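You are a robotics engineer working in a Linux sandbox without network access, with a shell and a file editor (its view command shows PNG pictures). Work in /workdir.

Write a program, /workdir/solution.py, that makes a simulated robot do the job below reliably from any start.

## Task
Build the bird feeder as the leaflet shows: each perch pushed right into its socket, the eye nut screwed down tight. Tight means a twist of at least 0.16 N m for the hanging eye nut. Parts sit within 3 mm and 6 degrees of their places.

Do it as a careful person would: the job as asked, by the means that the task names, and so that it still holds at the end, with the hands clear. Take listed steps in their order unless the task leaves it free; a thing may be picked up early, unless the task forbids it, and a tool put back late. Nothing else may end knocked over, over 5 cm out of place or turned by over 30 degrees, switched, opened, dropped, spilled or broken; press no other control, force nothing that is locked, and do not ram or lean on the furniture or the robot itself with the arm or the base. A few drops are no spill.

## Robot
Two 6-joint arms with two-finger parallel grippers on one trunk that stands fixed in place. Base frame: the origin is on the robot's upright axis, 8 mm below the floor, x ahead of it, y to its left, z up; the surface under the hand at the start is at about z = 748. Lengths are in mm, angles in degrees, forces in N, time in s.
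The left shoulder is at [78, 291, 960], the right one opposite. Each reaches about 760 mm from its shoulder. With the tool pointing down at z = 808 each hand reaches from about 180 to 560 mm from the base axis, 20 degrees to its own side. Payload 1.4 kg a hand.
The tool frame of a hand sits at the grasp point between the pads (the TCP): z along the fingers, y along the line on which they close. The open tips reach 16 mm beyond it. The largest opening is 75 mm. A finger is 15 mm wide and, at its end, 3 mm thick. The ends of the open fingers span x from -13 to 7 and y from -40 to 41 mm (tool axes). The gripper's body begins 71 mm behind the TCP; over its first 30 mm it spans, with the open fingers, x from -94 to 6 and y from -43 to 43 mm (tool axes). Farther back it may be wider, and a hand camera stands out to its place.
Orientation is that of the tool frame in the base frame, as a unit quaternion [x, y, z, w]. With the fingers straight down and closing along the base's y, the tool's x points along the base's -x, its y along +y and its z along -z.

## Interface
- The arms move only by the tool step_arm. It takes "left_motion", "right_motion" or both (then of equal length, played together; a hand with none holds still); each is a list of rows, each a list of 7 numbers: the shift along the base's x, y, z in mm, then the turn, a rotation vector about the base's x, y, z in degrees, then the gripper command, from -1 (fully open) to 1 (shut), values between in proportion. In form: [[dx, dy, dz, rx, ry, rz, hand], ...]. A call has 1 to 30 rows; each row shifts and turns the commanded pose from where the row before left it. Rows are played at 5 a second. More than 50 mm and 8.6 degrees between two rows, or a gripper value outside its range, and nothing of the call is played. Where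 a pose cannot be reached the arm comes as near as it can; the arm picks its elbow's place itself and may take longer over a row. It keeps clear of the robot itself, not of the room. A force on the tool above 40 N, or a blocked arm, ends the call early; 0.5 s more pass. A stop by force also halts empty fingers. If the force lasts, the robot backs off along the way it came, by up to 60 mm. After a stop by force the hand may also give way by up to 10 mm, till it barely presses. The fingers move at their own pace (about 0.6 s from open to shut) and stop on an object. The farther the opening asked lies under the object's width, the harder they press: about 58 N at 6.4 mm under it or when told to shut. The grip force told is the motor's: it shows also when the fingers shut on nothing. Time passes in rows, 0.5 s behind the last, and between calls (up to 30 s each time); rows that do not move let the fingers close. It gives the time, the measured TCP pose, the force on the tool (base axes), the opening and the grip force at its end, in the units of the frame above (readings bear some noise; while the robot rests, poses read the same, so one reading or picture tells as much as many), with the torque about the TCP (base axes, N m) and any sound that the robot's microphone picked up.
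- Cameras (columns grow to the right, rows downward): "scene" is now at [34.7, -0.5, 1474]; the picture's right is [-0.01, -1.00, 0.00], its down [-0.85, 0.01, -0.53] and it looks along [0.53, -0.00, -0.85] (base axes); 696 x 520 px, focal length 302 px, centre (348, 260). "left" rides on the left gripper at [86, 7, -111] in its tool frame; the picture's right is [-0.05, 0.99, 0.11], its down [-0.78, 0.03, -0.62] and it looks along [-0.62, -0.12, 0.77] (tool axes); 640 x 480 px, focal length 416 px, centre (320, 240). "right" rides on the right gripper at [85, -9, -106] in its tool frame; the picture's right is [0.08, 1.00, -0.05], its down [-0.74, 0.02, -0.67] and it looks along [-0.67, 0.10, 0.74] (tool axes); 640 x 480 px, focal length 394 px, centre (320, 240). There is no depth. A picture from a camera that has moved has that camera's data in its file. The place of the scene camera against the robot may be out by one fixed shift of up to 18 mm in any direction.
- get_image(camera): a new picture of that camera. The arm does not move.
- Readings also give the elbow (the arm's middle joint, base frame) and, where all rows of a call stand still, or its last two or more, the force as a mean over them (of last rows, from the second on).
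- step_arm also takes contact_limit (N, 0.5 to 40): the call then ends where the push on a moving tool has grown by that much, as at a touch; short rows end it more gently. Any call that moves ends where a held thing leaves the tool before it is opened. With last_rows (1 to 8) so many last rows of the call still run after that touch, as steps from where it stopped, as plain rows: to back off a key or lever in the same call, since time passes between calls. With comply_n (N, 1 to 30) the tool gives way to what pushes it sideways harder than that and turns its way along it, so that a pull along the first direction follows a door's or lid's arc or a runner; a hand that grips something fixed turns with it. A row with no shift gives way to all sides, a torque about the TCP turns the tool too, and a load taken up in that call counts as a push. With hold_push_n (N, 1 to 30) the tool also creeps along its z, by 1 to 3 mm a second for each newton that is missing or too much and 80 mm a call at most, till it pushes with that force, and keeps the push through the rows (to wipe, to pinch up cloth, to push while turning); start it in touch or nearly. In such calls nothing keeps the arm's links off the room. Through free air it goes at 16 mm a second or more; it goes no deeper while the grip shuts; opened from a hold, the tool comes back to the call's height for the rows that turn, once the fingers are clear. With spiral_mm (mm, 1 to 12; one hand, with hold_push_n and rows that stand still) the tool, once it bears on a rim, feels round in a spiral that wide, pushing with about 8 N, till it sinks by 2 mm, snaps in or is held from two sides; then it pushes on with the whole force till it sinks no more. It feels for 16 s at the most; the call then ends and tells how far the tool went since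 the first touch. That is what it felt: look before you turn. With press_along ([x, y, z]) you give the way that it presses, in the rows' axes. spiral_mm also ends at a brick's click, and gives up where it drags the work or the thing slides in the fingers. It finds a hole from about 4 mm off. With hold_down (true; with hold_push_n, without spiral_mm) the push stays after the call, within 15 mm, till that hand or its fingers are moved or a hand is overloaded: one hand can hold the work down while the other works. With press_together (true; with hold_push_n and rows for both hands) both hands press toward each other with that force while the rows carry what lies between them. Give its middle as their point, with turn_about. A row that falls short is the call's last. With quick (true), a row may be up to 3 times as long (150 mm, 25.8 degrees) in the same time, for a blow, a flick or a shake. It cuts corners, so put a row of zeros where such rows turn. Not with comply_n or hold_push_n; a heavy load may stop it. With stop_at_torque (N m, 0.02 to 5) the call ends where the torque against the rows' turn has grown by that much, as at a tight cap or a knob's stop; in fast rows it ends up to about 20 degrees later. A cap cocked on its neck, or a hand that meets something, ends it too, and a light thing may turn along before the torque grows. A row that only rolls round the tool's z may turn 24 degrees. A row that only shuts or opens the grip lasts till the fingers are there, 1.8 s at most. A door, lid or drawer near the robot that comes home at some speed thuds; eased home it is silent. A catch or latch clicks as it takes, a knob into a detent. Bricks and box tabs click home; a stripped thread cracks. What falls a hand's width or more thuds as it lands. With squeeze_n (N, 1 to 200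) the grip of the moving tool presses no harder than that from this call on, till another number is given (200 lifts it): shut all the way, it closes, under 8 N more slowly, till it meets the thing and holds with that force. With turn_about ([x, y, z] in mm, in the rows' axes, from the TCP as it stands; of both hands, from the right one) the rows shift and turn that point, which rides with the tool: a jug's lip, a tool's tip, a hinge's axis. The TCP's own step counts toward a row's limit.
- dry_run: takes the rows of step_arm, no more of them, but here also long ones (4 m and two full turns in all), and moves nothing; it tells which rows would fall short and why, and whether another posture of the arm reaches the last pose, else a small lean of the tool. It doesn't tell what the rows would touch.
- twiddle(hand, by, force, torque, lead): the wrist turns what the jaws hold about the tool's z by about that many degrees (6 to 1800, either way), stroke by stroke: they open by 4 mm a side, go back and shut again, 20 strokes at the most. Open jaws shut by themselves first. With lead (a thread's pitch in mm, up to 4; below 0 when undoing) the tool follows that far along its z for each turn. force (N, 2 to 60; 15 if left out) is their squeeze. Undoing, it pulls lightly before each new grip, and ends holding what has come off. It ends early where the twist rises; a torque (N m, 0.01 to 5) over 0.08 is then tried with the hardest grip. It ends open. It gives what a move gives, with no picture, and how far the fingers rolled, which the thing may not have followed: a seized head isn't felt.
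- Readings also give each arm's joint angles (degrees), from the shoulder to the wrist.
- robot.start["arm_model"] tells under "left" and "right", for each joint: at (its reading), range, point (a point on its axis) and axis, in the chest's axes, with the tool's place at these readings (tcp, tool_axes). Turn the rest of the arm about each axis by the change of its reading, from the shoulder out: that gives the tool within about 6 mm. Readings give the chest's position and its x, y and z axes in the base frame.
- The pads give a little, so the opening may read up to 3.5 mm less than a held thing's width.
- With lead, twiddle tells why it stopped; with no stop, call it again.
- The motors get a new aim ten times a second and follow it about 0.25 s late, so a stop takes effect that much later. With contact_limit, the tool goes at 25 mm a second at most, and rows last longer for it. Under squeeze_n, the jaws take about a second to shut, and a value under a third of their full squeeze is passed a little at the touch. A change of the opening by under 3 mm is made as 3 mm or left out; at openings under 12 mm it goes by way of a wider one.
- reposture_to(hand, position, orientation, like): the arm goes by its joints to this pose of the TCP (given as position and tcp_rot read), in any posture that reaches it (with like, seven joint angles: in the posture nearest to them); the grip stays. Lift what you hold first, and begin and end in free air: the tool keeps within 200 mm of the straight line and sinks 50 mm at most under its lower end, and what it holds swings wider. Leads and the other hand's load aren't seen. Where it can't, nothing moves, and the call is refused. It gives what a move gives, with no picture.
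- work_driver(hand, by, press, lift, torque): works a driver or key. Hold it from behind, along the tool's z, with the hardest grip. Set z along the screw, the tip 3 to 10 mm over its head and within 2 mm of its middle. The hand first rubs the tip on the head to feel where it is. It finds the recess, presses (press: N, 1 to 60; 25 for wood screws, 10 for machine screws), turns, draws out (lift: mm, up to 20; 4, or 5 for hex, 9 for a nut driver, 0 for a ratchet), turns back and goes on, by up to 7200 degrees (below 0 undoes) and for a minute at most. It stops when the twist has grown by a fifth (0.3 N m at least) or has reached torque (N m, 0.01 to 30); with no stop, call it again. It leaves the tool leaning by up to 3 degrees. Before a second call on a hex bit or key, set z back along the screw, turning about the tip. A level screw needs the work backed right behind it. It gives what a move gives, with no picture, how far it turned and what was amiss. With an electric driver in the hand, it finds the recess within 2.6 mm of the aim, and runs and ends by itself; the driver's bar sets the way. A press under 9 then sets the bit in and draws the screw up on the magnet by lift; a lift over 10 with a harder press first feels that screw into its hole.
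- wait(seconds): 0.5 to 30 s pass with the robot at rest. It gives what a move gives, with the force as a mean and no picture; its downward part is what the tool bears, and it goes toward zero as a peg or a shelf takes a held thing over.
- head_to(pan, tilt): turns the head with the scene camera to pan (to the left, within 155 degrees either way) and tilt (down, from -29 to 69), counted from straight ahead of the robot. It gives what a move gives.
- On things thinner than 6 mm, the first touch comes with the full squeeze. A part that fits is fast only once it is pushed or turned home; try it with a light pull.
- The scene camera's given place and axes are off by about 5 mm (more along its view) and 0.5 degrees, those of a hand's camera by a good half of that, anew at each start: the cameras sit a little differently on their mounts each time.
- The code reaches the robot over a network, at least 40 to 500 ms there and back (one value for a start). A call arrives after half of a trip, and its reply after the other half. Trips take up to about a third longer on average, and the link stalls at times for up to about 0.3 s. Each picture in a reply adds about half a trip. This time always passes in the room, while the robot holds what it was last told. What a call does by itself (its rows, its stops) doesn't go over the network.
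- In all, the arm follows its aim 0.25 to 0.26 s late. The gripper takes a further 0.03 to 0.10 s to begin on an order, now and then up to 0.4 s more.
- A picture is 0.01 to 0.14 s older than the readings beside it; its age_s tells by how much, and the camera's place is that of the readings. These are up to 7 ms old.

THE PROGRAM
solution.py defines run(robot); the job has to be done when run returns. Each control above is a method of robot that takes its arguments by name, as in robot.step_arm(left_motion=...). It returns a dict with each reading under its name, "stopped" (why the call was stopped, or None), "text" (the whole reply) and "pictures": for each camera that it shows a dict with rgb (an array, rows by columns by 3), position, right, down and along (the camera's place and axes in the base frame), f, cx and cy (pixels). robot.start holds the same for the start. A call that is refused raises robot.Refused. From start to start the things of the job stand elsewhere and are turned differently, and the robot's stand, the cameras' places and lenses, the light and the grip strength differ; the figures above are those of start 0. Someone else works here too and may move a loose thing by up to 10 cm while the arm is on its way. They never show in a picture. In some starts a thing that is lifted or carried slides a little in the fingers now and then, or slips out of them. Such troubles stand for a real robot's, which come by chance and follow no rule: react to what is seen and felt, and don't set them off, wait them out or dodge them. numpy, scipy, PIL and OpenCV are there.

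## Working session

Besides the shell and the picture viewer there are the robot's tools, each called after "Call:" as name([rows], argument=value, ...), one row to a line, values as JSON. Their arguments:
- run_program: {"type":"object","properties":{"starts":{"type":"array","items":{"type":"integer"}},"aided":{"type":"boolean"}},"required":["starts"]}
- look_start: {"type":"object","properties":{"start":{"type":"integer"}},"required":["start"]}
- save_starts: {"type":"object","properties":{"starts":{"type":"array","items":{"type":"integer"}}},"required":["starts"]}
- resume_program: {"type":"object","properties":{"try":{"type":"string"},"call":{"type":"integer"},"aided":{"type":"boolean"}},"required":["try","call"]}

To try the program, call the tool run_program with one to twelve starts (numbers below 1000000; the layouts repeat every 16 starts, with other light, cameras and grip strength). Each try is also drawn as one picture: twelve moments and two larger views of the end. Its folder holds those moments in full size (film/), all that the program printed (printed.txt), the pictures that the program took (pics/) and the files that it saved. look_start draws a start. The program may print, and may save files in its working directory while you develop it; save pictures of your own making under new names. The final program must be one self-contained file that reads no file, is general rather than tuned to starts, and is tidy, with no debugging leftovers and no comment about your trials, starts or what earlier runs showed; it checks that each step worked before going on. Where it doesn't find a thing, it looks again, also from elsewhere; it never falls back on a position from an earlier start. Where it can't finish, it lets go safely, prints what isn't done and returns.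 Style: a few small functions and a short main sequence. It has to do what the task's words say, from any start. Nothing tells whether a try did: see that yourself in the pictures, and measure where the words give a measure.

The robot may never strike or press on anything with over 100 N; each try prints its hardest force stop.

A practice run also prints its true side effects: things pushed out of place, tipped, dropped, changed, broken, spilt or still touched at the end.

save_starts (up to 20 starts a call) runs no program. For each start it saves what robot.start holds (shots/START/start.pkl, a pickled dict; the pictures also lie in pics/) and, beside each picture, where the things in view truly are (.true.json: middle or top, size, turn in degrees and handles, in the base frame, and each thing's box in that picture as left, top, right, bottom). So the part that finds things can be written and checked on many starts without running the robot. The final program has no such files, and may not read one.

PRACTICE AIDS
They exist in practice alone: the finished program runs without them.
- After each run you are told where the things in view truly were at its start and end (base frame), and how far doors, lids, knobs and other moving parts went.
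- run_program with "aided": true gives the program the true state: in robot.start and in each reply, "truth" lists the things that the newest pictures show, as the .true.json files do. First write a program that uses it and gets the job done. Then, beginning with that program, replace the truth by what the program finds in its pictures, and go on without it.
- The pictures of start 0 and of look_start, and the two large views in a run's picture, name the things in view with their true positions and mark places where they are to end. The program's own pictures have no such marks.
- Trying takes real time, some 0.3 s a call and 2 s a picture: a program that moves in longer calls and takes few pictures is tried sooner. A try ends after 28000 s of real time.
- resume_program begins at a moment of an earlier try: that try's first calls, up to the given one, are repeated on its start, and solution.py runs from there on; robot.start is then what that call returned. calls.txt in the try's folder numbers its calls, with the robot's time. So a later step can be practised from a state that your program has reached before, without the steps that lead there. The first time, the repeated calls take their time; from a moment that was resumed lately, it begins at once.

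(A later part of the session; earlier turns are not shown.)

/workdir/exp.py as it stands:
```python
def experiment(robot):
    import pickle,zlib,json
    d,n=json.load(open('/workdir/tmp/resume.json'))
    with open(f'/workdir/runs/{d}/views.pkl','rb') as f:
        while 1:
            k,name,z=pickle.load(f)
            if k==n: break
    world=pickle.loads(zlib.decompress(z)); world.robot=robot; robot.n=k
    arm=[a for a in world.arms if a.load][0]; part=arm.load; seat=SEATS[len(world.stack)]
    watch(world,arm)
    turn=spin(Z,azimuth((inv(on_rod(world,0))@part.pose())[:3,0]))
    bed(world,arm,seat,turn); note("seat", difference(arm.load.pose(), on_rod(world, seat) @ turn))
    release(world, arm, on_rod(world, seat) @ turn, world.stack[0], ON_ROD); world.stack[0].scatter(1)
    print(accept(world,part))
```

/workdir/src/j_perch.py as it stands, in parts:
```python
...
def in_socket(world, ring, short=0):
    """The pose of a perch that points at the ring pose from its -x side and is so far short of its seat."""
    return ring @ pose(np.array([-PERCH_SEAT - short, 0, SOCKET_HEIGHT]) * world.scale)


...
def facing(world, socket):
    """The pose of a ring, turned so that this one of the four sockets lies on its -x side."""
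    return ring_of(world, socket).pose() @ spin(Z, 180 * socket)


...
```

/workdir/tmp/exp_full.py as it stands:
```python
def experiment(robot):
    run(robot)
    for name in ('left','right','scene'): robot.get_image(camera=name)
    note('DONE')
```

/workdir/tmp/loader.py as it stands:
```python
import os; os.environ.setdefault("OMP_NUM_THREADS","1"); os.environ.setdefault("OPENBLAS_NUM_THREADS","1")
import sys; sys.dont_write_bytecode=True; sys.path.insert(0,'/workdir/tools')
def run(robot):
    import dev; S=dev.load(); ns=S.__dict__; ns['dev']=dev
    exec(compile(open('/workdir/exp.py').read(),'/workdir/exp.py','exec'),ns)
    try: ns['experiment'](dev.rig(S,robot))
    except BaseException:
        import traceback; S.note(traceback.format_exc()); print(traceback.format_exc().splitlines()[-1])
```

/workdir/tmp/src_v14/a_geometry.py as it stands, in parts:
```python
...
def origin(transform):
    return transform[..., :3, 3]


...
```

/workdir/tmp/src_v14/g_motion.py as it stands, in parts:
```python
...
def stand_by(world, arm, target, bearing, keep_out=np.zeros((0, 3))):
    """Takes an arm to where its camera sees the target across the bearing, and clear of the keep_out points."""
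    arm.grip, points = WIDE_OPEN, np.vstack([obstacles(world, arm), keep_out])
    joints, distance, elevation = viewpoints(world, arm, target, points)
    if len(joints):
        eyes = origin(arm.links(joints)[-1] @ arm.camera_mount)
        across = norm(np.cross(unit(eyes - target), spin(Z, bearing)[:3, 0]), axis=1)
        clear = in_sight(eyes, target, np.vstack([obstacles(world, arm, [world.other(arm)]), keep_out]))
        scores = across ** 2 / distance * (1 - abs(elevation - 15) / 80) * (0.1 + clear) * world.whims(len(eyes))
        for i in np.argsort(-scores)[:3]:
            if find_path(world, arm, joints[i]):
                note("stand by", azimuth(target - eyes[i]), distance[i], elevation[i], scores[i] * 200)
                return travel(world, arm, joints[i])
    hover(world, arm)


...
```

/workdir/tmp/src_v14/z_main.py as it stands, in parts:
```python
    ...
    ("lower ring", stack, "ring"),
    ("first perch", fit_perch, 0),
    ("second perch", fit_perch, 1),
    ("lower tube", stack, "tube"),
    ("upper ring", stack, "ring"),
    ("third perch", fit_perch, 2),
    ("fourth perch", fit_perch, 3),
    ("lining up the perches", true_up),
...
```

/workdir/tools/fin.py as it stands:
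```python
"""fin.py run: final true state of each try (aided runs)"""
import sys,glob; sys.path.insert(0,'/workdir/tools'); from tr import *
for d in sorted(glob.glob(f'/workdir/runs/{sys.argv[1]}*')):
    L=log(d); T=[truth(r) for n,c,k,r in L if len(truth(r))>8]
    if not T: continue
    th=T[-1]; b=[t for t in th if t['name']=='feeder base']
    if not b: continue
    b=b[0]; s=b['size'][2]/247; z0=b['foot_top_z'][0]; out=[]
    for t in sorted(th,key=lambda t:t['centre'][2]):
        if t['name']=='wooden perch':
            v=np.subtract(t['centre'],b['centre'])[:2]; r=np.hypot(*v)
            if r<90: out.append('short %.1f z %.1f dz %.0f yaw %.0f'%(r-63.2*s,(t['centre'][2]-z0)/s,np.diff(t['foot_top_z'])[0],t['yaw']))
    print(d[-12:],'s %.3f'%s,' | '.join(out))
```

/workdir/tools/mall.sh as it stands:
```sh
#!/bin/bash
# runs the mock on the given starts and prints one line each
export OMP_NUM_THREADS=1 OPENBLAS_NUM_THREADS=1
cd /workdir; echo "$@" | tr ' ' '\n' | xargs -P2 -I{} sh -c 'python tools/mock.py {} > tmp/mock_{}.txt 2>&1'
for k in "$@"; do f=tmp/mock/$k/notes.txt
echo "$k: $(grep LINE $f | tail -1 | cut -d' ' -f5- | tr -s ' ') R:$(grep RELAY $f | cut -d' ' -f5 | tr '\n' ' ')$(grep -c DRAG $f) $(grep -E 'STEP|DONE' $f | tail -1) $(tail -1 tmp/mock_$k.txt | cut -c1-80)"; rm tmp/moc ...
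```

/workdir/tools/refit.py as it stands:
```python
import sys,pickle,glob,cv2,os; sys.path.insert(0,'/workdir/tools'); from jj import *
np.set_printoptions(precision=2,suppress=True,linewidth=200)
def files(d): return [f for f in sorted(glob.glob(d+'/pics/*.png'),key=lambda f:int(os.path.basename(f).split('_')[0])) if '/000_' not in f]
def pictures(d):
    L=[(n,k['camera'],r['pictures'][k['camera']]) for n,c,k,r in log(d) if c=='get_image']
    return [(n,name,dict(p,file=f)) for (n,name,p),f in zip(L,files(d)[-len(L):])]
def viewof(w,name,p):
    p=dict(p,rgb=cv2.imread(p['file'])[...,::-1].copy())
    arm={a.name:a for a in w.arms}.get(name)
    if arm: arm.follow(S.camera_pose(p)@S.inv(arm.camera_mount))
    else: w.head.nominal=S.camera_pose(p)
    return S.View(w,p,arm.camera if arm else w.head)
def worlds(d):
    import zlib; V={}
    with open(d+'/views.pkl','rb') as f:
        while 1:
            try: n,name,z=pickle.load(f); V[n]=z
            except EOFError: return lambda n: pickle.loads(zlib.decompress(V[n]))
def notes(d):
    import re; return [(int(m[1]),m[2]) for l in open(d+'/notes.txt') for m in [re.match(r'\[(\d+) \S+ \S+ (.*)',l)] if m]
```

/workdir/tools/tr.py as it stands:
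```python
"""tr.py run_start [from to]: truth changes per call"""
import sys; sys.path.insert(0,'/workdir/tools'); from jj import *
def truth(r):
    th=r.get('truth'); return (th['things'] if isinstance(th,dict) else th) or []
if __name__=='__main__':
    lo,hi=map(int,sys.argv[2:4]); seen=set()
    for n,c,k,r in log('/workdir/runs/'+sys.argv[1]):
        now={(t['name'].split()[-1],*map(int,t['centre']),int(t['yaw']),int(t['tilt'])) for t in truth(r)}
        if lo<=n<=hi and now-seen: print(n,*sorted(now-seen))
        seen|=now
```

```bash
cd /workdir && cp tmp/exp_full.py exp.py; export OMP_NUM_THREADS=1 PYTHONPATH=$PYTHONPATH:/workdir:/workdir/tools; cat > tmp/q.py <<'E'
from refit import *
from tr import truth
import zlib
for d in sorted(glob.glob('runs/04[5789]_*')):
    if not os.path.exists(d+'/notes.txt'): continue
    N=notes(d); R=[]; sb=None; step=None
    for n,s in N:
        if s.startswith('stand by'): sb=s[9:]
        if s.startswith('STEP'): step=s[5:]
        if s.startswith('PERCHED'): R.append((n,[float(x) for x in s.split()[1:]],sb,step))
    odd=[i for i,r in enumerate(R) if r[1][0]>=1.5 or r[1][2]<=.53 or r[1][0]<-2.5]
    if not odd: continue
    T={n:truth(r) for n,c,k,r in log(d) if n in [r[0] for r in R]}; W=worlds(d); done=set()
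    for i in odd:
        if i in done: continue
        n=R[i][0]; w=W(n); 
        sock={'first perch':0,'second perch':1,'third perch':2,'fourth perch':3}.get(R[i][3]); sock=int(R[i][3][-1])-1 if sock is None else sock
        F=S.facing(w,sock); 
        try:
            ring=min((t for t in T[n] if 'ring' in t['name']),key=lambda t:S.norm(t['centre']-S.origin(F)-[0,0,28]))
            p=min((t for t in T[n] if 'perch' in t['name']),key=lambda t:S.norm(t['centre']-S.origin(S.in_socket(w,F))))
            tr=S.norm(np.subtract(p['centre'],ring['centre'])[:2])-63.7*w.scale
        except ValueError: tr=np.nan
        nxt=R[i+1] if i+1<len(R) and R[i+1][0]-n<5 and R[i+1][3]==R[i][3] else None
        if nxt: done.add(i+1)
        if d[-3:]=='174' and n>740: continue
        print(d[5:8],d[-3:],n,sock,'true %.1f'%tr,'| %.1f a%.2f'%tuple(R[i][1][::2]),R[i][2].split()[-1],*(('| %.1f a%.2f'%tuple(nxt[1][::2]),nxt[2].split()[-1]) if nxt else ()))
E
python tmp/q.py
```

```text
045 114 185 0 true 2.9 | 3.0 a0.73 0.67
045 114 805 2 true -0.1 | -0.5 a0.53 0.8
045 123 168 0 true -0.1 | -0.3 a0.53 0.67
045 125 174 0 true 0.2 | 2.2 a0.45 0.54 | 18.5 a0.61 0.44
045 125 224 0 true -0.8 | 0.7 a0.49 0.47 | 0.1 a0.48 0.35
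045 125 792 1 true -0.5 | 0.3 a0.47 0.79 | 0.5 a0.53 0.24
045 137 849 1 true 40.8 | -0.0 a0.00 0.75 | 9.1 a0.15 0.42
045 137 865 1 true 40.8 | -0.0 a0.00 0.65 | 13.9 a0.16 0.38
045 137 883 1 true 40.8 | -7.8 a0.43 0.63 | 17.5 a0.13 0.27
045 137 898 1 true 40.8 | -0.0 a0.00 0.67 | -0.0 a0.00 0.39
045 137 913 1 true 40.8 | -6.4 a0.37 0.58 | 4.2 a0.38 0.26
045 137 929 1 true 40.8 | -0.0 a0.00 0.68 | 19.9 a0.15 0.39
045 139 867 0 true 1.0 | 1.9 a0.65 0.42 | 0.2 a0.81 0.59
045 140 796 2 true -0.2 | -0.5 a0.53 0.82
045 143 183 0 true -0.1 | -0.1 a0.52 0.84 | 0.5 a0.72 0.45
045 143 236 1 true -0.1 | -0.2 a0.45 0.63 | -0.1 a0.62 0.35
045 143 719 1 true -0.6 | -0.1 a0.45 0.69 | 0.5 a0.20 0.35
047 146 210 0 true 4.3 | -18.0 a0.39 0.84 | -5.9 a0.53 0.55
047 146 317 0 true 4.2 | -12.9 a0.37 0.56 | -0.0 a0.00 0.78
047 146 369 0 true -0.3 | -22.5 a0.51 0.55 | -2.8 a0.79 0.81
047 146 492 1 true 2.1 | 9.7 a0.39 0.29
047 146 661 1 true -2.9 | -3.9 a0.66 0.58 | -2.6 a0.65 0.33
047 148 334 2 true 0.1 | -3.6 a0.35 0.83 | -0.0 a0.00 0.83
047 148 453 2 true -0.6 | -3.9 a0.26 0.76 | -0.0 a0.00 0.76
048 150 987 0 true -0.7 | 2.7 a0.72 0.45 | 0.1 a0.38 0.43
048 150 1002 0 true -0.7 | 0.1 a0.52 0.7 | 0.3 a0.61 0.26
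048 150 1006 1 true -0.7 | 0.0 a0.49 0.76 | 0.6 a0.65 0.34
048 155 253 1 true -0.5 | -0.6 a0.44 0.67 | -0.9 a0.70 0.35
048 155 841 0 true -0.2 | 0.5 a0.39 0.73 | -0.6 a0.85 0.5
048 157 174 0 true -0.8 | 1.6 a0.31 0.53 | 17.6 a0.60 0.44
048 157 223 0 true -0.0 | -0.5 a0.42 0.53 | 17.1 a0.68 0.44
048 157 795 0 true 0.7 | 0.7 a0.46 0.5 | -16.8 a0.44 0.36
048 157 811 0 true 0.7 | 0.3 a0.52 0.71 | 1.9 a0.73 0.26
048 157 817 1 true -0.0 | 2.0 a0.41 0.34
048 157 830 1 true -0.0 | 0.8 a0.43 0.64 | 0.9 a0.36 0.29
048 157 845 1 true -0.0 | 0.1 a0.34 0.59 | 1.1 a0.31 0.29
048 158 704 0 true -0.2 | 3.7 a0.72 0.3 | -1.2 a0.43 0.47
048 160 782 0 true 0.1 | 3.2 a0.72 0.33 | -0.5 a0.77 0.54
048 161 169 0 true -1.2 | 1.9 a0.58 0.55 | -0.9 a0.74 0.39
048 161 221 1 true -0.5 | 0.3 a0.47 0.53 | 0.0 a0.86 0.43
048 163 742 1 true -0.8 | -0.2 a0.46 0.72 | -1.2 a0.93 0.53
049 162 178 0 true 1.6 | 2.6 a0.75 0.54 | 1.4 a0.96 0.44
049 162 857 0 true 1.9 | 2.3 a0.68 0.65 | 0.7 a0.66 0.39
049 164 711 1 true -0.1 | -0.1 a0.51 0.75 | 0.6 a0.74 0.5
049 166 221 1 true -0.0 | 1.6 a0.64 0.55 | -0.3 a0.51 0.43
049 166 792 0 true 0.8 | 2.5 a0.79 0.32 | 0.1 a0.56 0.55
049 167 191 0 true 0.2 | 0.1 a0.51 0.54 | 0.0 a0.42 0.44
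049 167 235 0 true -1.0 | -4.4 a0.47 0.54 | 20.6 a0.61 0.38
049 167 284 0 true -0.3 | -5.0 a0.54 0.5 | -0.1 a0.30 0.4
049 167 333 1 true -0.0 | -0.9 a0.36 0.68 | -0.2 a0.81 0.25
049 167 875 1 true -0.2 | -0.5 a0.46 0.77 | 0.9 a0.51 0.26
049 167 890 1 true -0.2 | -0.9 a0.43 0.74 | 0.5 a0.54 0.3
049 169 837 1 true -0.8 | -0.0 a0.46 0.7 | -0.1 a0.71 0.47
049 170 211 1 true 0.0 | 0.5 a0.50 0.55 | -0.1 a0.50 0.53
049 170 256 1 true -1.4 | 1.5 a0.46 0.56 | -0.2 a0.60 0.58
049 170 801 0 true 0.1 | 1.7 a0.70 0.45 | 0.1 a0.65 0.42
049 170 805 1 true 0.2 | 0.4 a0.52 0.75 | 1.7 a0.90 0.4
049 172 241 1 true -0.2 | 0.2 a0.50 0.67 | 1.7 a0.63 0.33
049 172 283 1 true -0.4 | -0.8 a0.45 0.65 | 0.1 a0.60 0.31
049 173 174 0 true -0.8 | -0.3 a0.49 0.62 | 0.1 a0.55 0.3
049 174 728 1 true -1.1 | 0.0 a0.00 0.68 | -0.0 a0.66 0.42
049 174 734 3 true 8.5 | 9.7 a0.88 0.74 | 5.6 a0.94 0.39
049 175 330 1 true 0.2 | -12.6 a0.55 0.42 | 4.6 a0.62 0.38
049 175 377 1 true -0.4 | -23.7 a0.60 0.62 | -0.2 a0.68 0.02
```

```bash
cd /workdir && tools/mall.sh 0 1 2 3 4 5 6 7 8 9 10 11 12 13 14 15 | cut -c1-110; grep TROUBLE tmp/mock/{?,1?}/notes.txt | cut -c1-200; rm -rf tmp/src_v15; cp -r src tmp/src_v15; python tools/build.py tmp/final_v15.py; cmp solution.py tmp/loader.py; cmp exp.py tmp/exp_full.py
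```

```text
0: 80 [0 0 0 0 0 0 1 0 5 3 4 0 0 2 0 0 0 0] R:nut 0 [593 t1121 w21] DONE 
1: 100 [0 0 0 1 0 0 0 4 7 6 7 7 4 2 0 0 0 0] R:nut 0 [592 t1141 w22] DONE 
2: 80 [0 0 1 0 0 0 0 2 3 0 0 0 0 2 0 0 0 0] R:nut 0 [588 t1106 w16] DONE 
3: 100 [0 0 0 0 0 0 0 4 4 4 5 5 2 0 0 0 0 0] R:nut 0 [597 t1107 w19] DONE 
4: 140 [0 0 0 0 0 0 0 0 0 0 1 0 0 0 3 2 0 0] R:nut 0 [573 t1037 w22] DONE 
5: 100 [1 0 0 0 0 1 2 3 2 1 4 4 0 0 0 0 2 0] R:nut 0 [598 t1113 w21] DONE 
6: 100 [1 0 1 0 0 0 0 5 5 6 7 6 5 2 0 0 0 0] R:nut 0 [587 t1106 w22] DONE 
7: 70 [0 0 0 0 0 0 3 5 0 0 1 0 0 0 0 0 0 0] R:nut 0 [591 t1101 w19] DONE 
8: 80 [0 0 0 0 0 1 4 5 6 5 1 3 0 0 2 0 1 0] R:tube nut 0 [612 t1146 w21] DONE 
9: 90 [0 0 0 0 0 0 2 2 4 5 0 0 0 0 0 0 0 0] R:ring ring tube 0 [612 t1154 w22] DONE 
10: 80 [0 0 0 0 0 0 0 0 3 2 1 0 2 2 0 0 0 0] R:nut 0 [593 t1129 w20] DONE 
11: 110 [0 0 0 0 0 0 0 2 0 0 3 4 1 0 0 0 0 0] R:0 [573 t1063 w14] DONE 
12: 60 [1 0 0 0 0 2 3 2 1 0 1 0 0 0 0 0 0 1] R:0 [584 t1120 w22] DONE 
13: 100 [0 0 0 0 0 0 3 5 5 5 5 5 3 0 0 0 0 0] R:0 [569 t1063 w20] DONE 
14: 110 [0 0 0 0 0 0 0 0 0 3 0 4 2 2 0 0 0 0] R:nut 0 [585 t1095 w19] DONE 
15: 120 [0 0 1 0 1 0 0 0 0 2 0 2 2 0 0 0 0 0] R:nut 1 [598 t1114 w19] DONE 
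2460 lines; longest 141 ; over 120: 44
```

Call:
run_program(starts=[176,177,178,179,181,183,184,185,187,188,190,191], aided=true)

```text
start 176: the program ran to its end; ended at 2009 s after 846 calls; force stops 0; side effects: none; picture: runs/053_start176/film.png
truly, at the start (base frame, mm): feeder base middle [489.0, 36.0, 872.0], turned -95.0 degrees; seed cone middle [506.0, 286.0, 766.0], turned -88.0 degrees; port ring middle [655.0, 134.0, 777.0], turned 169.0 degrees; wooden perch middle [252.0, -49.0, 765.0], turned 51.0 degrees; wooden perch middle [282.0, -73.0, 765.0], turned 56.0 degrees; seed tube middle [401.0, 169.0, 773.0], turned -105.0 degrees; port ring middle [740.0, 235.0, 777.0], turned 173.0 degrees; wooden perch middle [311.0, -97.0, 765.0], turned 56.0 degrees; wooden perch middle [341.0, -120.0, 765.0], turned -129.0 degrees; seed tube middle [605.0, 255.0, 773.0], turned -61.0 degrees; tube lid middle [260.0, -266.0, 760.0], turned -158.0 degrees; rain roof middle [444.0, -171.0, 766.0], turned -118.0 degrees; hanging eye nut middle [365.0, -301.0, 756.0], turned 71.0 degrees; perch rest middle [297.0, -85.0, 756.0], turned -129.0 degrees
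truly, at the end (base frame, mm): feeder base middle [489.0, 43.0, 872.0], turned -100.0 degrees; port ring middle [490.0, 43.0, 782.0], turned 76.0 degrees; wooden perch middle [505.0, 105.0, 768.0], turned 75.0 degrees; wooden perch middle [475.0, -19.0, 768.0], turned 76.0 degrees; seed tube middle [490.0, 44.0, 829.0], turned -14.0 degrees; port ring middle [489.0, 43.0, 876.0], turned 77.0 degrees; wooden perch middle [504.0, 106.0, 862.0], turned 77.0 degrees; wooden perch middle [475.0, -19.0, 862.0], turned -102.0 degrees; rain roof middle [489.0, 43.0, 965.0], turned -104.0 degrees; hanging eye nut middle [489.0, 43.0, 1005.0], turned 23.0 degrees
The feeder is built.

start 177: the program ran to its end; ended at 1712 s after 834 calls; force stops 0; side effects: none; picture: runs/053_start177/film.png
truly, at the start (base frame, mm): feeder base middle [434.0, 95.0, 861.0], turned -92.0 degrees; seed cone middle [541.0, 338.0, 759.0], turned 156.0 degrees; port ring middle [755.0, 127.0, 770.0], turned 33.0 degrees; wooden perch middle [308.0, -173.0, 758.0], turned 52.0 degrees; wooden perch middle [338.0, -197.0, 758.0], turned -128.0 degrees; seed tube middle [554.0, -6.0, 767.0], turned -105.0 degrees; port ring middle [677.0, 252.0, 770.0], turned 76.0 degrees; wooden perch middle [368.0, -220.0, 758.0], turned -128.0 degrees; wooden perch middle [398.0, -244.0, 758.0], turned -128.0 degrees; seed tube middle [661.0, 48.0, 767.0], turned 75.0 degrees; tube lid middle [248.0, -391.0, 754.0], turned -1.0 degrees; rain roof middle [537.0, -166.0, 760.0], turned -12.0 degrees; hanging eye nut middle [493.0, -286.0, 750.0], turned 129.0 degrees; perch rest middle [353.0, -208.0, 750.0], turned -128.0 degrees
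truly, at the end (base frame, mm): feeder base middle [433.0, 111.0, 861.0], turned -107.0 degrees; port ring middle [433.0, 111.0, 865.0], turned 86.0 degrees; wooden perch middle [437.0, 173.0, 761.0], turned 86.0 degrees; wooden perch middle [430.0, 50.0, 761.0], turned -93.0 degrees; seed tube middle [433.0, 111.0, 820.0], turned -123.0 degrees; port ring middle [433.0, 112.0, 775.0], turned 86.0 degrees; wooden perch middle [437.0, 172.0, 851.0], turned -95.0 degrees; wooden perch middle [429.0, 50.0, 851.0], turned -93.0 degrees; rain roof middle [434.0, 112.0, 950.0], turned -51.0 degrees; hanging eye nut middle [433.0, 111.0, 988.0], turned -57.0 degrees
The feeder is built.

start 178: the program ran to its end; ended at 1798 s after 785 calls; force stops 0; side effects: none; picture: runs/053_start178/film.png
truly, at the start (base frame, mm): feeder base middle [492.0, 113.0, 861.0], turned 3.0 degrees; seed cone middle [430.0, 407.0, 757.0], turned -165.0 degrees; port ring middle [544.0, 505.0, 768.0], turned 66.0 degrees; wooden perch middle [431.0, -48.0, 755.0], turned 104.0 degrees; wooden perch middle [465.0, -30.0, 755.0], turned 99.0 degrees; seed tube middle [367.0, 202.0, 764.0], turned -98.0 degrees; port ring middle [575.0, 369.0, 768.0], turned -57.0 degrees; wooden perch middle [498.0, -12.0, 754.0], turned 88.0 degrees; wooden perch middle [537.0, -19.0, 755.0], turned 99.0 degrees; seed tube middle [563.0, -261.0, 764.0], turned -146.0 degrees; tube lid middle [471.0, 269.0, 751.0], turned 9.0 degrees; rain roof middle [638.0, -26.0, 757.0], turned -87.0 degrees; hanging eye nut middle [574.0, -158.0, 747.0], turned -18.0 degrees; perch rest middle [483.0, -28.0, 747.0], turned -81.0 degrees
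truly, at the end (base frame, mm): feeder base middle [492.0, 113.0, 861.0], turned 2.0 degrees; port ring middle [491.0, 113.0, 866.0], turned 78.0 degrees; wooden perch middle [504.0, 175.0, 759.0], turned 79.0 degrees; wooden perch middle [504.0, 174.0, 852.0], turned 78.0 degrees; seed tube middle [491.0, 113.0, 819.0], turned -102.0 degrees; port ring middle [492.0, 113.0, 773.0], turned -102.0 degrees; wooden perch middle [479.0, 51.0, 759.0], turned 78.0 degrees; wooden perch middle [478.0, 51.0, 852.0], turned 78.0 degrees; rain roof middle [492.0, 113.0, 954.0], turned -88.0 degrees; hanging eye nut middle [492.0, 113.0, 993.0], turned -107.0 degrees
The feeder is built.

start 179: the program ran to its end; ended at 1834 s after 788 calls; force stops 0; side effects: none; picture: runs/053_start179/film.png
truly, at the start (base frame, mm): feeder base middle [528.0, 56.0, 877.0], turned 102.0 degrees; seed cone middle [348.0, 401.0, 766.0], turned 148.0 degrees; port ring middle [538.0, 329.0, 778.0], turned 7.0 degrees; wooden perch middle [415.0, -125.0, 763.0], turned -93.0 degrees; wooden perch middle [452.0, -127.0, 763.0], turned 87.0 degrees; seed tube middle [483.0, 235.0, 774.0], turned 26.0 degrees; port ring middle [490.0, 419.0, 778.0], turned 49.0 degrees; wooden perch middle [489.0, -129.0, 763.0], turned -93.0 degrees; wooden perch middle [527.0, -131.0, 763.0], turned -91.0 degrees; seed tube middle [445.0, 526.0, 774.0], turned -17.0 degrees; tube lid middle [607.0, -241.0, 760.0], turned -165.0 degrees; rain roof middle [435.0, -279.0, 767.0], turned 172.0 degrees; hanging eye nut middle [601.0, -124.0, 756.0], turned -21.0 degrees; perch rest middle [471.0, -128.0, 755.0], turned -93.0 degrees
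truly, at the end (base frame, mm): feeder base middle [531.0, 59.0, 877.0], turned 96.0 degrees; port ring middle [530.0, 59.0, 783.0], turned -104.0 degrees; wooden perch middle [546.0, 124.0, 768.0], turned -104.0 degrees; wooden perch middle [513.0, -6.0, 866.0], turned 77.0 degrees; seed tube middle [529.0, 60.0, 832.0], turned 10.0 degrees; port ring middle [529.0, 60.0, 882.0], turned 76.0 degrees; wooden perch middle [545.0, 124.0, 866.0], turned -104.0 degrees; wooden perch middle [514.0, -6.0, 768.0], turned -103.0 degrees; rain roof middle [530.0, 59.0, 974.0], turned -98.0 degrees; hanging eye nut middle [531.0, 59.0, 1016.0], turned -9.0 degrees
The feeder is built.

start 181: the program ran to its end; ended at 1582 s after 803 calls; force stops 0; side effects: none; picture: runs/053_start181/film.png
truly, at the start (base frame, mm): feeder base middle [456.0, -102.0, 863.0], turned 160.0 degrees; seed cone middle [420.0, 133.0, 754.0], turned -34.0 degrees; port ring middle [641.0, 149.0, 766.0], turned -70.0 degrees; wooden perch middle [374.0, -235.0, 753.0], turned 83.0 degrees; wooden perch middle [408.0, -240.0, 753.0], turned -101.0 degrees; seed tube middle [577.0, 6.0, 762.0], turned 85.0 degrees; port ring middle [702.0, -70.0, 766.0], turned 54.0 degrees; wooden perch middle [442.0, -244.0, 753.0], turned 83.0 degrees; wooden perch middle [476.0, -249.0, 753.0], turned 86.0 degrees; seed tube middle [454.0, 275.0, 762.0], turned -53.0 degrees; tube lid middle [640.0, -408.0, 748.0], turned -140.0 degrees; rain roof middle [621.0, -209.0, 755.0], turned -7.0 degrees; hanging eye nut middle [508.0, -394.0, 744.0], turned -52.0 degrees; perch rest middle [425.0, -242.0, 744.0], turned -97.0 degrees
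truly, at the end (base frame, mm): feeder base middle [459.0, -101.0, 863.0], turned 156.0 degrees; port ring middle [457.0, -101.0, 868.0], turned -70.0 degrees; wooden perch middle [435.0, -39.0, 756.0], turned 110.0 degrees; wooden perch middle [434.0, -39.0, 853.0], turned -70.0 degrees; seed tube middle [457.0, -100.0, 820.0], turned 132.0 degrees; port ring middle [458.0, -101.0, 771.0], turned 110.0 degrees; wooden perch middle [481.0, -163.0, 756.0], turned 110.0 degrees; wooden perch middle [479.0, -163.0, 853.0], turned 108.0 degrees; rain roof middle [458.0, -101.0, 960.0], turned -28.0 degrees; hanging eye nut middle [459.0, -101.0, 1001.0], turned -151.0 degrees
The feeder is built.

start 183: the program ran to its end; ended at 1352 s after 705 calls; force stops 0; side effects: none; picture: runs/053_start183/film.png
truly, at the start (base frame, mm): feeder base middle [504.0, -155.0, 858.0], turned -117.0 degrees; seed cone middle [341.0, -185.0, 756.0], turned -103.0 degrees; port ring middle [480.0, 238.0, 768.0], turned -62.0 degrees; wooden perch middle [336.0, -286.0, 756.0], turned 77.0 degrees; wooden perch middle [369.0, -294.0, 756.0], turned 77.0 degrees; seed tube middle [692.0, -189.0, 764.0], turned 159.0 degrees; port ring middle [686.0, 80.0, 768.0], turned 63.0 degrees; wooden perch middle [402.0, -301.0, 756.0], turned 74.0 degrees; wooden perch middle [435.0, -309.0, 756.0], turned 77.0 degrees; seed tube middle [487.0, 59.0, 764.0], turned 119.0 degrees; tube lid middle [536.0, -495.0, 751.0], turned 65.0 degrees; rain roof middle [583.0, -313.0, 757.0], turned 179.0 degrees; hanging eye nut middle [380.0, -392.0, 747.0], turned 102.0 degrees; perch rest middle [385.0, -298.0, 748.0], turned -103.0 degrees
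truly, at the end (base frame, mm): feeder base middle [508.0, -157.0, 858.0], turned -119.0 degrees; port ring middle [507.0, -157.0, 862.0], turned -111.0 degrees; wooden perch middle [530.0, -99.0, 758.0], turned 69.0 degrees; wooden perch middle [529.0, -100.0, 848.0], turned 68.0 degrees; seed tube middle [507.0, -156.0, 817.0], turned -178.0 degrees; port ring middle [508.0, -157.0, 772.0], turned 69.0 degrees; wooden perch middle [486.0, -214.0, 848.0], turned 70.0 degrees; wooden perch middle [486.0, -214.0, 758.0], turned 69.0 degrees; rain roof middle [508.0, -157.0, 948.0], turned 164.0 degrees; hanging eye nut middle [508.0, -157.0, 986.0], turned 52.0 degrees
The feeder is built.

start 184: the program ran to its end; ended at 2475 s after 971 calls; force stops 0; side effects: none; picture: runs/053_start184/film.png
truly, at the start (base frame, mm): feeder base middle [534.0, -105.0, 878.0], turned -14.0 degrees; seed cone middle [387.0, 74.0, 767.0], turned -107.0 degrees; port ring middle [477.0, 95.0, 779.0], turned -38.0 degrees; wooden perch middle [327.0, -226.0, 765.0], turned 76.0 degrees; wooden perch middle [360.0, -235.0, 765.0], turned 76.0 degrees; seed tube middle [725.0, 28.0, 775.0], turned 140.0 degrees; port ring middle [523.0, 262.0, 779.0], turned 159.0 degrees; wooden perch middle [393.0, -243.0, 765.0], turned -107.0 degrees; wooden perch middle [426.0, -251.0, 765.0], turned 76.0 degrees; seed tube middle [477.0, 389.0, 775.0], turned -90.0 degrees; tube lid middle [321.0, -405.0, 761.0], turned -110.0 degrees; rain roof middle [562.0, -343.0, 767.0], turned -88.0 degrees; hanging eye nut middle [432.0, -337.0, 757.0], turned 95.0 degrees; perch rest middle [376.0, -239.0, 756.0], turned -104.0 degrees
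truly, at the end (base frame, mm): feeder base middle [537.0, -87.0, 878.0], turned -35.0 degrees; port ring middle [536.0, -87.0, 784.0], turned -115.0 degrees; wooden perch middle [565.0, -25.0, 769.0], turned 66.0 degrees; wooden perch middle [509.0, -148.0, 867.0], turned 65.0 degrees; seed tube middle [536.0, -86.0, 833.0], turned 172.0 degrees; port ring middle [536.0, -86.0, 883.0], turned 66.0 degrees; wooden perch middle [564.0, -25.0, 867.0], turned -114.0 degrees; wooden perch middle [508.0, -148.0, 769.0], turned 65.0 degrees; rain roof middle [537.0, -87.0, 976.0], turned -101.0 degrees; hanging eye nut middle [537.0, -87.0, 1018.0], turned -150.0 degrees
The feeder is built.

start 185: the program ran to its end; ended at 1958 s after 905 calls; force stops 0; side effects: none; picture: runs/053_start185/film.png
truly, at the start (base frame, mm): feeder base middle [607.0, -66.0, 869.0], turned 177.0 degrees; seed cone middle [458.0, 197.0, 764.0], turned 119.0 degrees; port ring middle [586.0, 106.0, 776.0], turned 92.0 degrees; wooden perch middle [357.0, -230.0, 762.0], turned -94.0 degrees; wooden perch middle [394.0, -232.0, 762.0], turned -94.0 degrees; seed tube middle [425.0, 69.0, 772.0], turned 18.0 degrees; port ring middle [651.0, 257.0, 776.0], turned -111.0 degrees; wooden perch middle [431.0, -235.0, 762.0], turned -91.0 degrees; wooden perch middle [469.0, -237.0, 762.0], turned -94.0 degrees; seed tube middle [493.0, 344.0, 772.0], turned 63.0 degrees; tube lid middle [439.0, -128.0, 759.0], turned 166.0 degrees; rain roof middle [583.0, -257.0, 765.0], turned -98.0 degrees; hanging eye nut middle [461.0, -368.0, 755.0], turned -15.0 degrees; perch rest middle [413.0, -233.0, 754.0], turned -94.0 degrees
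truly, at the end (base frame, mm): feeder base middle [612.0, -52.0, 869.0], turned 161.0 degrees; port ring middle [611.0, -52.0, 781.0], turned 71.0 degrees; wooden perch middle [630.0, 8.0, 859.0], turned -107.0 degrees; wooden perch middle [590.0, -111.0, 766.0], turned -110.0 degrees; seed tube middle [610.0, -52.0, 827.0], turned 38.0 degrees; port ring middle [610.0, -52.0, 873.0], turned -109.0 degrees; wooden perch middle [631.0, 8.0, 766.0], turned -109.0 degrees; wooden perch middle [590.0, -112.0, 859.0], turned 72.0 degrees; seed tube middle [611.0, -52.0, 920.0], turned 114.0 degrees; rain roof middle [611.0, -52.0, 961.0], turned -53.0 degrees; hanging eye nut middle [612.0, -52.0, 1001.0], turned 146.0 degrees
The feeder is built.

start 187: the program ran to its end; ended at 1751 s after 843 calls; force stops 0; side effects: none; picture: runs/053_start187/film.png
truly, at the start (base frame, mm): feeder base middle [592.0, 35.0, 853.0], turned -116.0 degrees; seed cone middle [345.0, -221.0, 748.0], turned 104.0 degrees; port ring middle [468.0, 162.0, 759.0], turned -27.0 degrees; wooden perch middle [366.0, -126.0, 747.0], turned 101.0 degrees; wooden perch middle [400.0, -120.0, 747.0], turned 101.0 degrees; seed tube middle [401.0, 297.0, 755.0], turned -80.0 degrees; port ring middle [509.0, 245.0, 759.0], turned -24.0 degrees; wooden perch middle [434.0, -113.0, 747.0], turned 101.0 degrees; wooden perch middle [468.0, -106.0, 747.0], turned -79.0 degrees; seed tube middle [439.0, 425.0, 755.0], turned -137.0 degrees; tube lid middle [682.0, 179.0, 743.0], turned -58.0 degrees; rain roof middle [605.0, -208.0, 749.0], turned -137.0 degrees; hanging eye nut middle [439.0, -309.0, 739.0], turned -7.0 degrees; perch rest middle [417.0, -116.0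, 739.0], turned -79.0 degrees
truly, at the end (base frame, mm): feeder base middle [591.0, 41.0, 853.0], turned -128.0 degrees; port ring middle [591.0, 42.0, 764.0], turned -83.0 degrees; wooden perch middle [599.0, -21.0, 843.0], turned 98.0 degrees; wooden perch middle [583.0, 104.0, 843.0], turned 97.0 degrees; seed tube middle [591.0, 42.0, 811.0], turned 142.0 degrees; port ring middle [591.0, 41.0, 857.0], turned -83.0 degrees; wooden perch middle [599.0, -21.0, 750.0], turned 98.0 degrees; wooden perch middle [583.0, 105.0, 750.0], turned -83.0 degrees; rain roof middle [591.0, 41.0, 945.0], turned -116.0 degrees; hanging eye nut middle [591.0, 41.0, 985.0], turned 13.0 degrees
The feeder is built.

start 188: the program ran to its end; ended at 1816 s after 829 calls; force stops 0; side effects: none; picture: runs/053_start188/film.png
truly, at the start (base frame, mm): feeder base middle [472.0, -67.0, 874.0], turned -117.0 degrees; seed cone middle [639.0, 38.0, 764.0], turned -149.0 degrees; port ring middle [626.0, 244.0, 776.0], turned -101.0 degrees; wooden perch middle [432.0, -201.0, 761.0], turned -86.0 degrees; wooden perch middle [466.0, -199.0, 761.0], turned 94.0 degrees; seed tube middle [637.0, 409.0, 771.0], turned 160.0 degrees; port ring middle [467.0, 163.0, 776.0], turned 177.0 degrees; wooden perch middle [499.0, -196.0, 761.0], turned 94.0 degrees; wooden perch middle [533.0, -194.0, 761.0], turned -86.0 degrees; seed tube middle [512.0, 351.0, 771.0], turned -175.0 degrees; tube lid middle [653.0, -122.0, 758.0], turned -39.0 degrees; rain roof middle [757.0, -324.0, 764.0], turned -11.0 degrees; hanging eye nut middle [546.0, -346.0, 754.0], turned -6.0 degrees; perch rest middle [483.0, -198.0, 752.0], turned -86.0 degrees
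truly, at the end (base frame, mm): feeder base middle [477.0, -67.0, 874.0], turned -124.0 degrees; port ring middle [476.0, -65.0, 879.0], turned -138.0 degrees; wooden perch middle [527.0, -22.0, 766.0], turned -138.0 degrees; port ring middle [477.0, -67.0, 781.0], turned -138.0 degrees; wooden perch middle [427.0, -112.0, 863.0], turned 44.0 degrees; wooden perch middle [427.0, -111.0, 766.0], turned -139.0 degrees; seed tube middle [477.0, -66.0, 830.0], turned 63.0 degrees; rain roof middle [478.0, -67.0, 971.0], turned 33.0 degrees; hanging eye nut middle [477.0, -67.0, 1013.0], turned -56.0 degrees
The feeder is built.

start 190: the program ran to its end; ended at 1870 s after 765 calls; force stops 0; side effects: none; picture: runs/053_start190/film.png
truly, at the start (base frame, mm): feeder base middle [490.0, 262.0, 867.0], turned -67.0 degrees; seed cone middle [475.0, -114.0, 762.0], turned 105.0 degrees; port ring middle [292.0, 247.0, 773.0], turned -77.0 degrees; wooden perch middle [314.0, -20.0, 761.0], turned -71.0 degrees; wooden perch middle [348.0, -8.0, 761.0], turned -71.0 degrees; seed tube middle [370.0, 437.0, 769.0], turned 140.0 degrees; port ring middle [462.0, 500.0, 773.0], turned -22.0 degrees; wooden perch middle [382.0, 3.0, 761.0], turned -71.0 degrees; wooden perch middle [415.0, 15.0, 761.0], turned -70.0 degrees; seed tube middle [297.0, 604.0, 769.0], turned -28.0 degrees; tube lid middle [262.0, 469.0, 756.0], turned 97.0 degrees; rain roof middle [556.0, 93.0, 762.0], turned 3.0 degrees; hanging eye nut middle [583.0, -87.0, 752.0], turned 167.0 degrees; perch rest middle [365.0, -3.0, 752.0], turned -71.0 degrees
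truly, at the end (base frame, mm): feeder base middle [488.0, 270.0, 867.0], turned -79.0 degrees; port ring middle [488.0, 270.0, 778.0], turned -100.0 degrees; wooden perch middle [476.0, 207.0, 764.0], turned -101.0 degrees; wooden perch middle [475.0, 210.0, 857.0], turned -102.0 degrees; seed tube middle [487.0, 271.0, 825.0], turned 80.0 degrees; port ring middle [487.0, 272.0, 872.0], turned -101.0 degrees; wooden perch middle [499.0, 335.0, 857.0], turned -100.0 degrees; wooden perch middle [499.0, 333.0, 764.0], turned -101.0 degrees; seed tube middle [488.0, 271.0, 918.0], turned -68.0 degrees; rain roof middle [488.0, 270.0, 960.0], turned -19.0 degrees; hanging eye nut middle [488.0, 270.0, 1000.0], turned -119.0 degrees
The feeder is built.

start 191: the program ran to its end; ended at 1640 s after 739 calls; force stops 0; side effects: none; picture: runs/053_start191/film.png
truly, at the start (base frame, mm): feeder base middle [578.0, 270.0, 875.0], turned 103.0 degrees; seed cone middle [288.0, 269.0, 763.0], turned -51.0 degrees; port ring middle [420.0, 440.0, 775.0], turned 159.0 degrees; wooden perch middle [387.0, 16.0, 762.0], turned 130.0 degrees; wooden perch middle [415.0, 39.0, 762.0], turned 132.0 degrees; seed tube middle [265.0, 435.0, 771.0], turned 163.0 degrees; port ring middle [459.0, 575.0, 775.0], turned 44.0 degrees; wooden perch middle [442.0, 62.0, 762.0], turned 130.0 degrees; wooden perch middle [469.0, 85.0, 762.0], turned 134.0 degrees; seed tube middle [417.0, 234.0, 771.0], turned -5.0 degrees; tube lid middle [271.0, 569.0, 758.0], turned 4.0 degrees; rain roof middle [471.0, -133.0, 764.0], turned 51.0 degrees; hanging eye nut middle [578.0, 49.0, 753.0], turned 168.0 degrees; perch rest middle [428.0, 51.0, 753.0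], turned -50.0 degrees
truly, at the end (base frame, mm): feeder base middle [535.0, 191.0, 875.0], turned 98.0 degrees; port ring middle [535.0, 191.0, 781.0], turned 86.0 degrees; wooden perch middle [530.0, 124.0, 765.0], turned -95.0 degrees; wooden perch middle [530.0, 125.0, 864.0], turned -93.0 degrees; seed tube middle [534.0, 191.0, 929.0], turned 45.0 degrees; port ring middle [534.0, 192.0, 879.0], turned -93.0 degrees; wooden perch middle [538.0, 258.0, 765.0], turned 87.0 degrees; wooden perch middle [537.0, 258.0, 864.0], turned 87.0 degrees; seed tube middle [534.0, 191.0, 830.0], turned -19.0 degrees; rain roof middle [535.0, 191.0, 973.0], turned -7.0 degrees; hanging eye nut middle [535.0, 191.0, 1015.0], turned -150.0 degrees
The feeder is built.
```

```bash
cd /workdir && ls && export OMP_NUM_THREADS=1 PYTHONPATH=$PYTHONPATH:/workdir:/workdir/tools && grep -E "TROUBLE|DRAG|LOST|REFUSED|STOPPED|LAG|ASIDE" runs/053*/notes.txt | grep -v "held thing left" | cut -c1-220 | head -40; python tools/fin.py 053 | cut -c1-220
```

```text
ed.py
exp.py
pics
runs
shots
solution.py
src
start0
tmp
tools
runs/053_start176/notes.txt:[487 t1159 w2638] TROUBLE the lid is not where it was
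runs/053_start176/notes.txt:[818 t1938 w4211] TROUBLE the perch cannot be made out
runs/053_start177/notes.txt:[212 t436 w742] TROUBLE the tube is not where it was
runs/053_start178/notes.txt:[177 t401 w666] TROUBLE a perch is not home
runs/053_start184/notes.txt:[148 t359 w568] STOPPED stopped in row 19 (left hand): the arm was blocked (arm near the other arm); the commanded pose is now the measured one []
runs/053_start184/notes.txt:[148 t359 w569] REFUSED left
runs/053_start184/notes.txt:[148 t359 w570] REFUSED right
runs/053_start184/notes.txt:[234 t580 w940] TROUBLE the jaws missed the tube
runs/053_start184/notes.txt:[343 t884 w1350] TROUBLE the ring is not where it was
runs/053_start184/notes.txt:[451 t1184 w1956] STOPPED stopped in row 17 (left hand): the arm was blocked (arm near the other arm); the commanded pose is now the measured one []
runs/053_start185/notes.txt:[198 t453 w701] STOPPED stopped in row 20 (left hand): the arm was blocked (arm near the other arm); the commanded pose is now the measured one []
runs/053_start185/notes.txt:[198 t453 w702] REFUSED left
runs/053_start185/notes.txt:[198 t453 w702] REFUSED right
runs/053_start185/notes.txt:[461 t1040 w1855] STOPPED None ['left hand out of reach, approached as far as the arm can: row 20 (row 20: the arm would meet the other arm; short by 3.0 mm and 1.0 degrees)']
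runs/053_start185/notes.txt:[461 t1040 w1856] REFUSED left
runs/053_start185/notes.txt:[461 t1040 w1857] REFUSED right
runs/053_start187/notes.txt:[34 t84 w166] TROUBLE the cone is not where it was
runs/053_start187/notes.txt:[248 t534 w859] STOPPED None ['left hand out of reach, approached as far as the arm can: row 15 (row 15: the arm would meet the other arm; short by 7.0 mm and 1.0 degrees)']
runs/053_start187/notes.txt:[249 t534 w862] REFUSED right
runs/053_start187/notes.txt:[286 t607 w960] TROUBLE the tube has slid too far in the fingers
runs/053_start187/notes.txt:[298 t638 w1007] ASIDE tube 14.42 0 [470.    60.   733.04]
runs/053_start188/notes.txt:[183 t402 w626] STOPPED None ["right hand out of reach, approached as far as the arm can: row 7 (row 7: the arm can't take that pose from this posture; short by 14.0 mm and 2.0 degrees)"]
runs/053_start188/notes.txt:[185 t404 w628] TROUBLE a move ended early (out of reach)
runs/053_start190/notes.txt:[241 t607 w890] TROUBLE the tube is not where it was
runs/053_start191/notes.txt:[30 t70 w109] DRAG [-40. -80.   0.] 15.1 left
053_start176 s 1.000 short 0.8 z 20.0 dz 12 yaw 75 | short 0.4 z 20.0 dz 12 yaw 76 | short 1.6 z 114.0 dz 15 yaw 77 | short 0.4 z 114.0 dz 12 yaw -102
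053_start177 s 0.955 short 1.7 z 18.8 dz 11 yaw 86 | short 0.7 z 18.8 dz 11 yaw -93 | short 0.7 z 113.0 dz 14 yaw -95 | short 0.7 z 113.0 dz 14 yaw -93
053_start178 s 0.988 short 0.7 z 20.2 dz 12 yaw 79 | short 0.9 z 20.2 dz 14 yaw 78 | short -0.3 z 114.4 dz 14 yaw 78 | short 1.1 z 114.4 dz 14 yaw 78
053_start179 s 1.045 short 0.7 z 19.1 dz 12 yaw -104 | short 1.2 z 19.1 dz 12 yaw -103 | short 1.4 z 113.0 dz 15 yaw 77 | short 0.5 z 113.0 dz 15 yaw -104
053_start181 s 1.032 short 1.2 z 19.4 dz 12 yaw 110 | short 0.5 z 19.4 dz 12 yaw 110 | short 1.6 z 113.3 dz 14 yaw -70 | short -0.1 z 113.3 dz 12 yaw 108
053_start183 s 0.960 short 1.4 z 18.8 dz 13 yaw 69 | short 0.5 z 18.8 dz 14 yaw 69 | short 0.1 z 112.6 dz 13 yaw 68 | short 0.5 z 112.6 dz 13 yaw 70
053_start184 s 1.049 short 1.8 z 20.0 dz 15 yaw 66 | short 1.3 z 20.0 dz 12 yaw 65 | short 0.8 z 113.5 dz 15 yaw 65 | short 1.4 z 113.5 dz 15 yaw -114
053_start185 s 0.988 short 0.5 z 19.2 dz 14 yaw -110 | short 0.5 z 19.2 dz 11 yaw -109 | short 0.2 z 113.4 dz 14 yaw -107 | short 1.5 z 113.4 dz 12 yaw 72
053_start187 s 0.992 short -0.2 z 19.2 dz 14 yaw 98 | short 1.8 z 19.2 dz 12 yaw -83 | short -0.2 z 112.9 dz 14 yaw 98 | short 0.8 z 112.9 dz 12 yaw 97
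053_start188 s 1.040 short 1.5 z 20.2 dz 13 yaw -138 | short 0.8 z 20.2 dz 13 yaw -139 | short 1.5 z 113.4 dz 15 yaw 44
053_start190 s 0.996 short 1.2 z 20.1 dz 14 yaw -101 | short 1.0 z 20.1 dz 12 yaw -101 | short -1.6 z 113.5 dz 12 yaw -102 | short 3.0 z 113.5 dz 14 yaw -100
053_start191 s 1.049 short 0.9 z 19.1 dz 15 yaw -95 | short 0.8 z 19.1 dz 15 yaw 87 | short -0.1 z 113.5 dz 15 yaw -93 | short 0.8 z 113.5 dz 15 yaw 87
```

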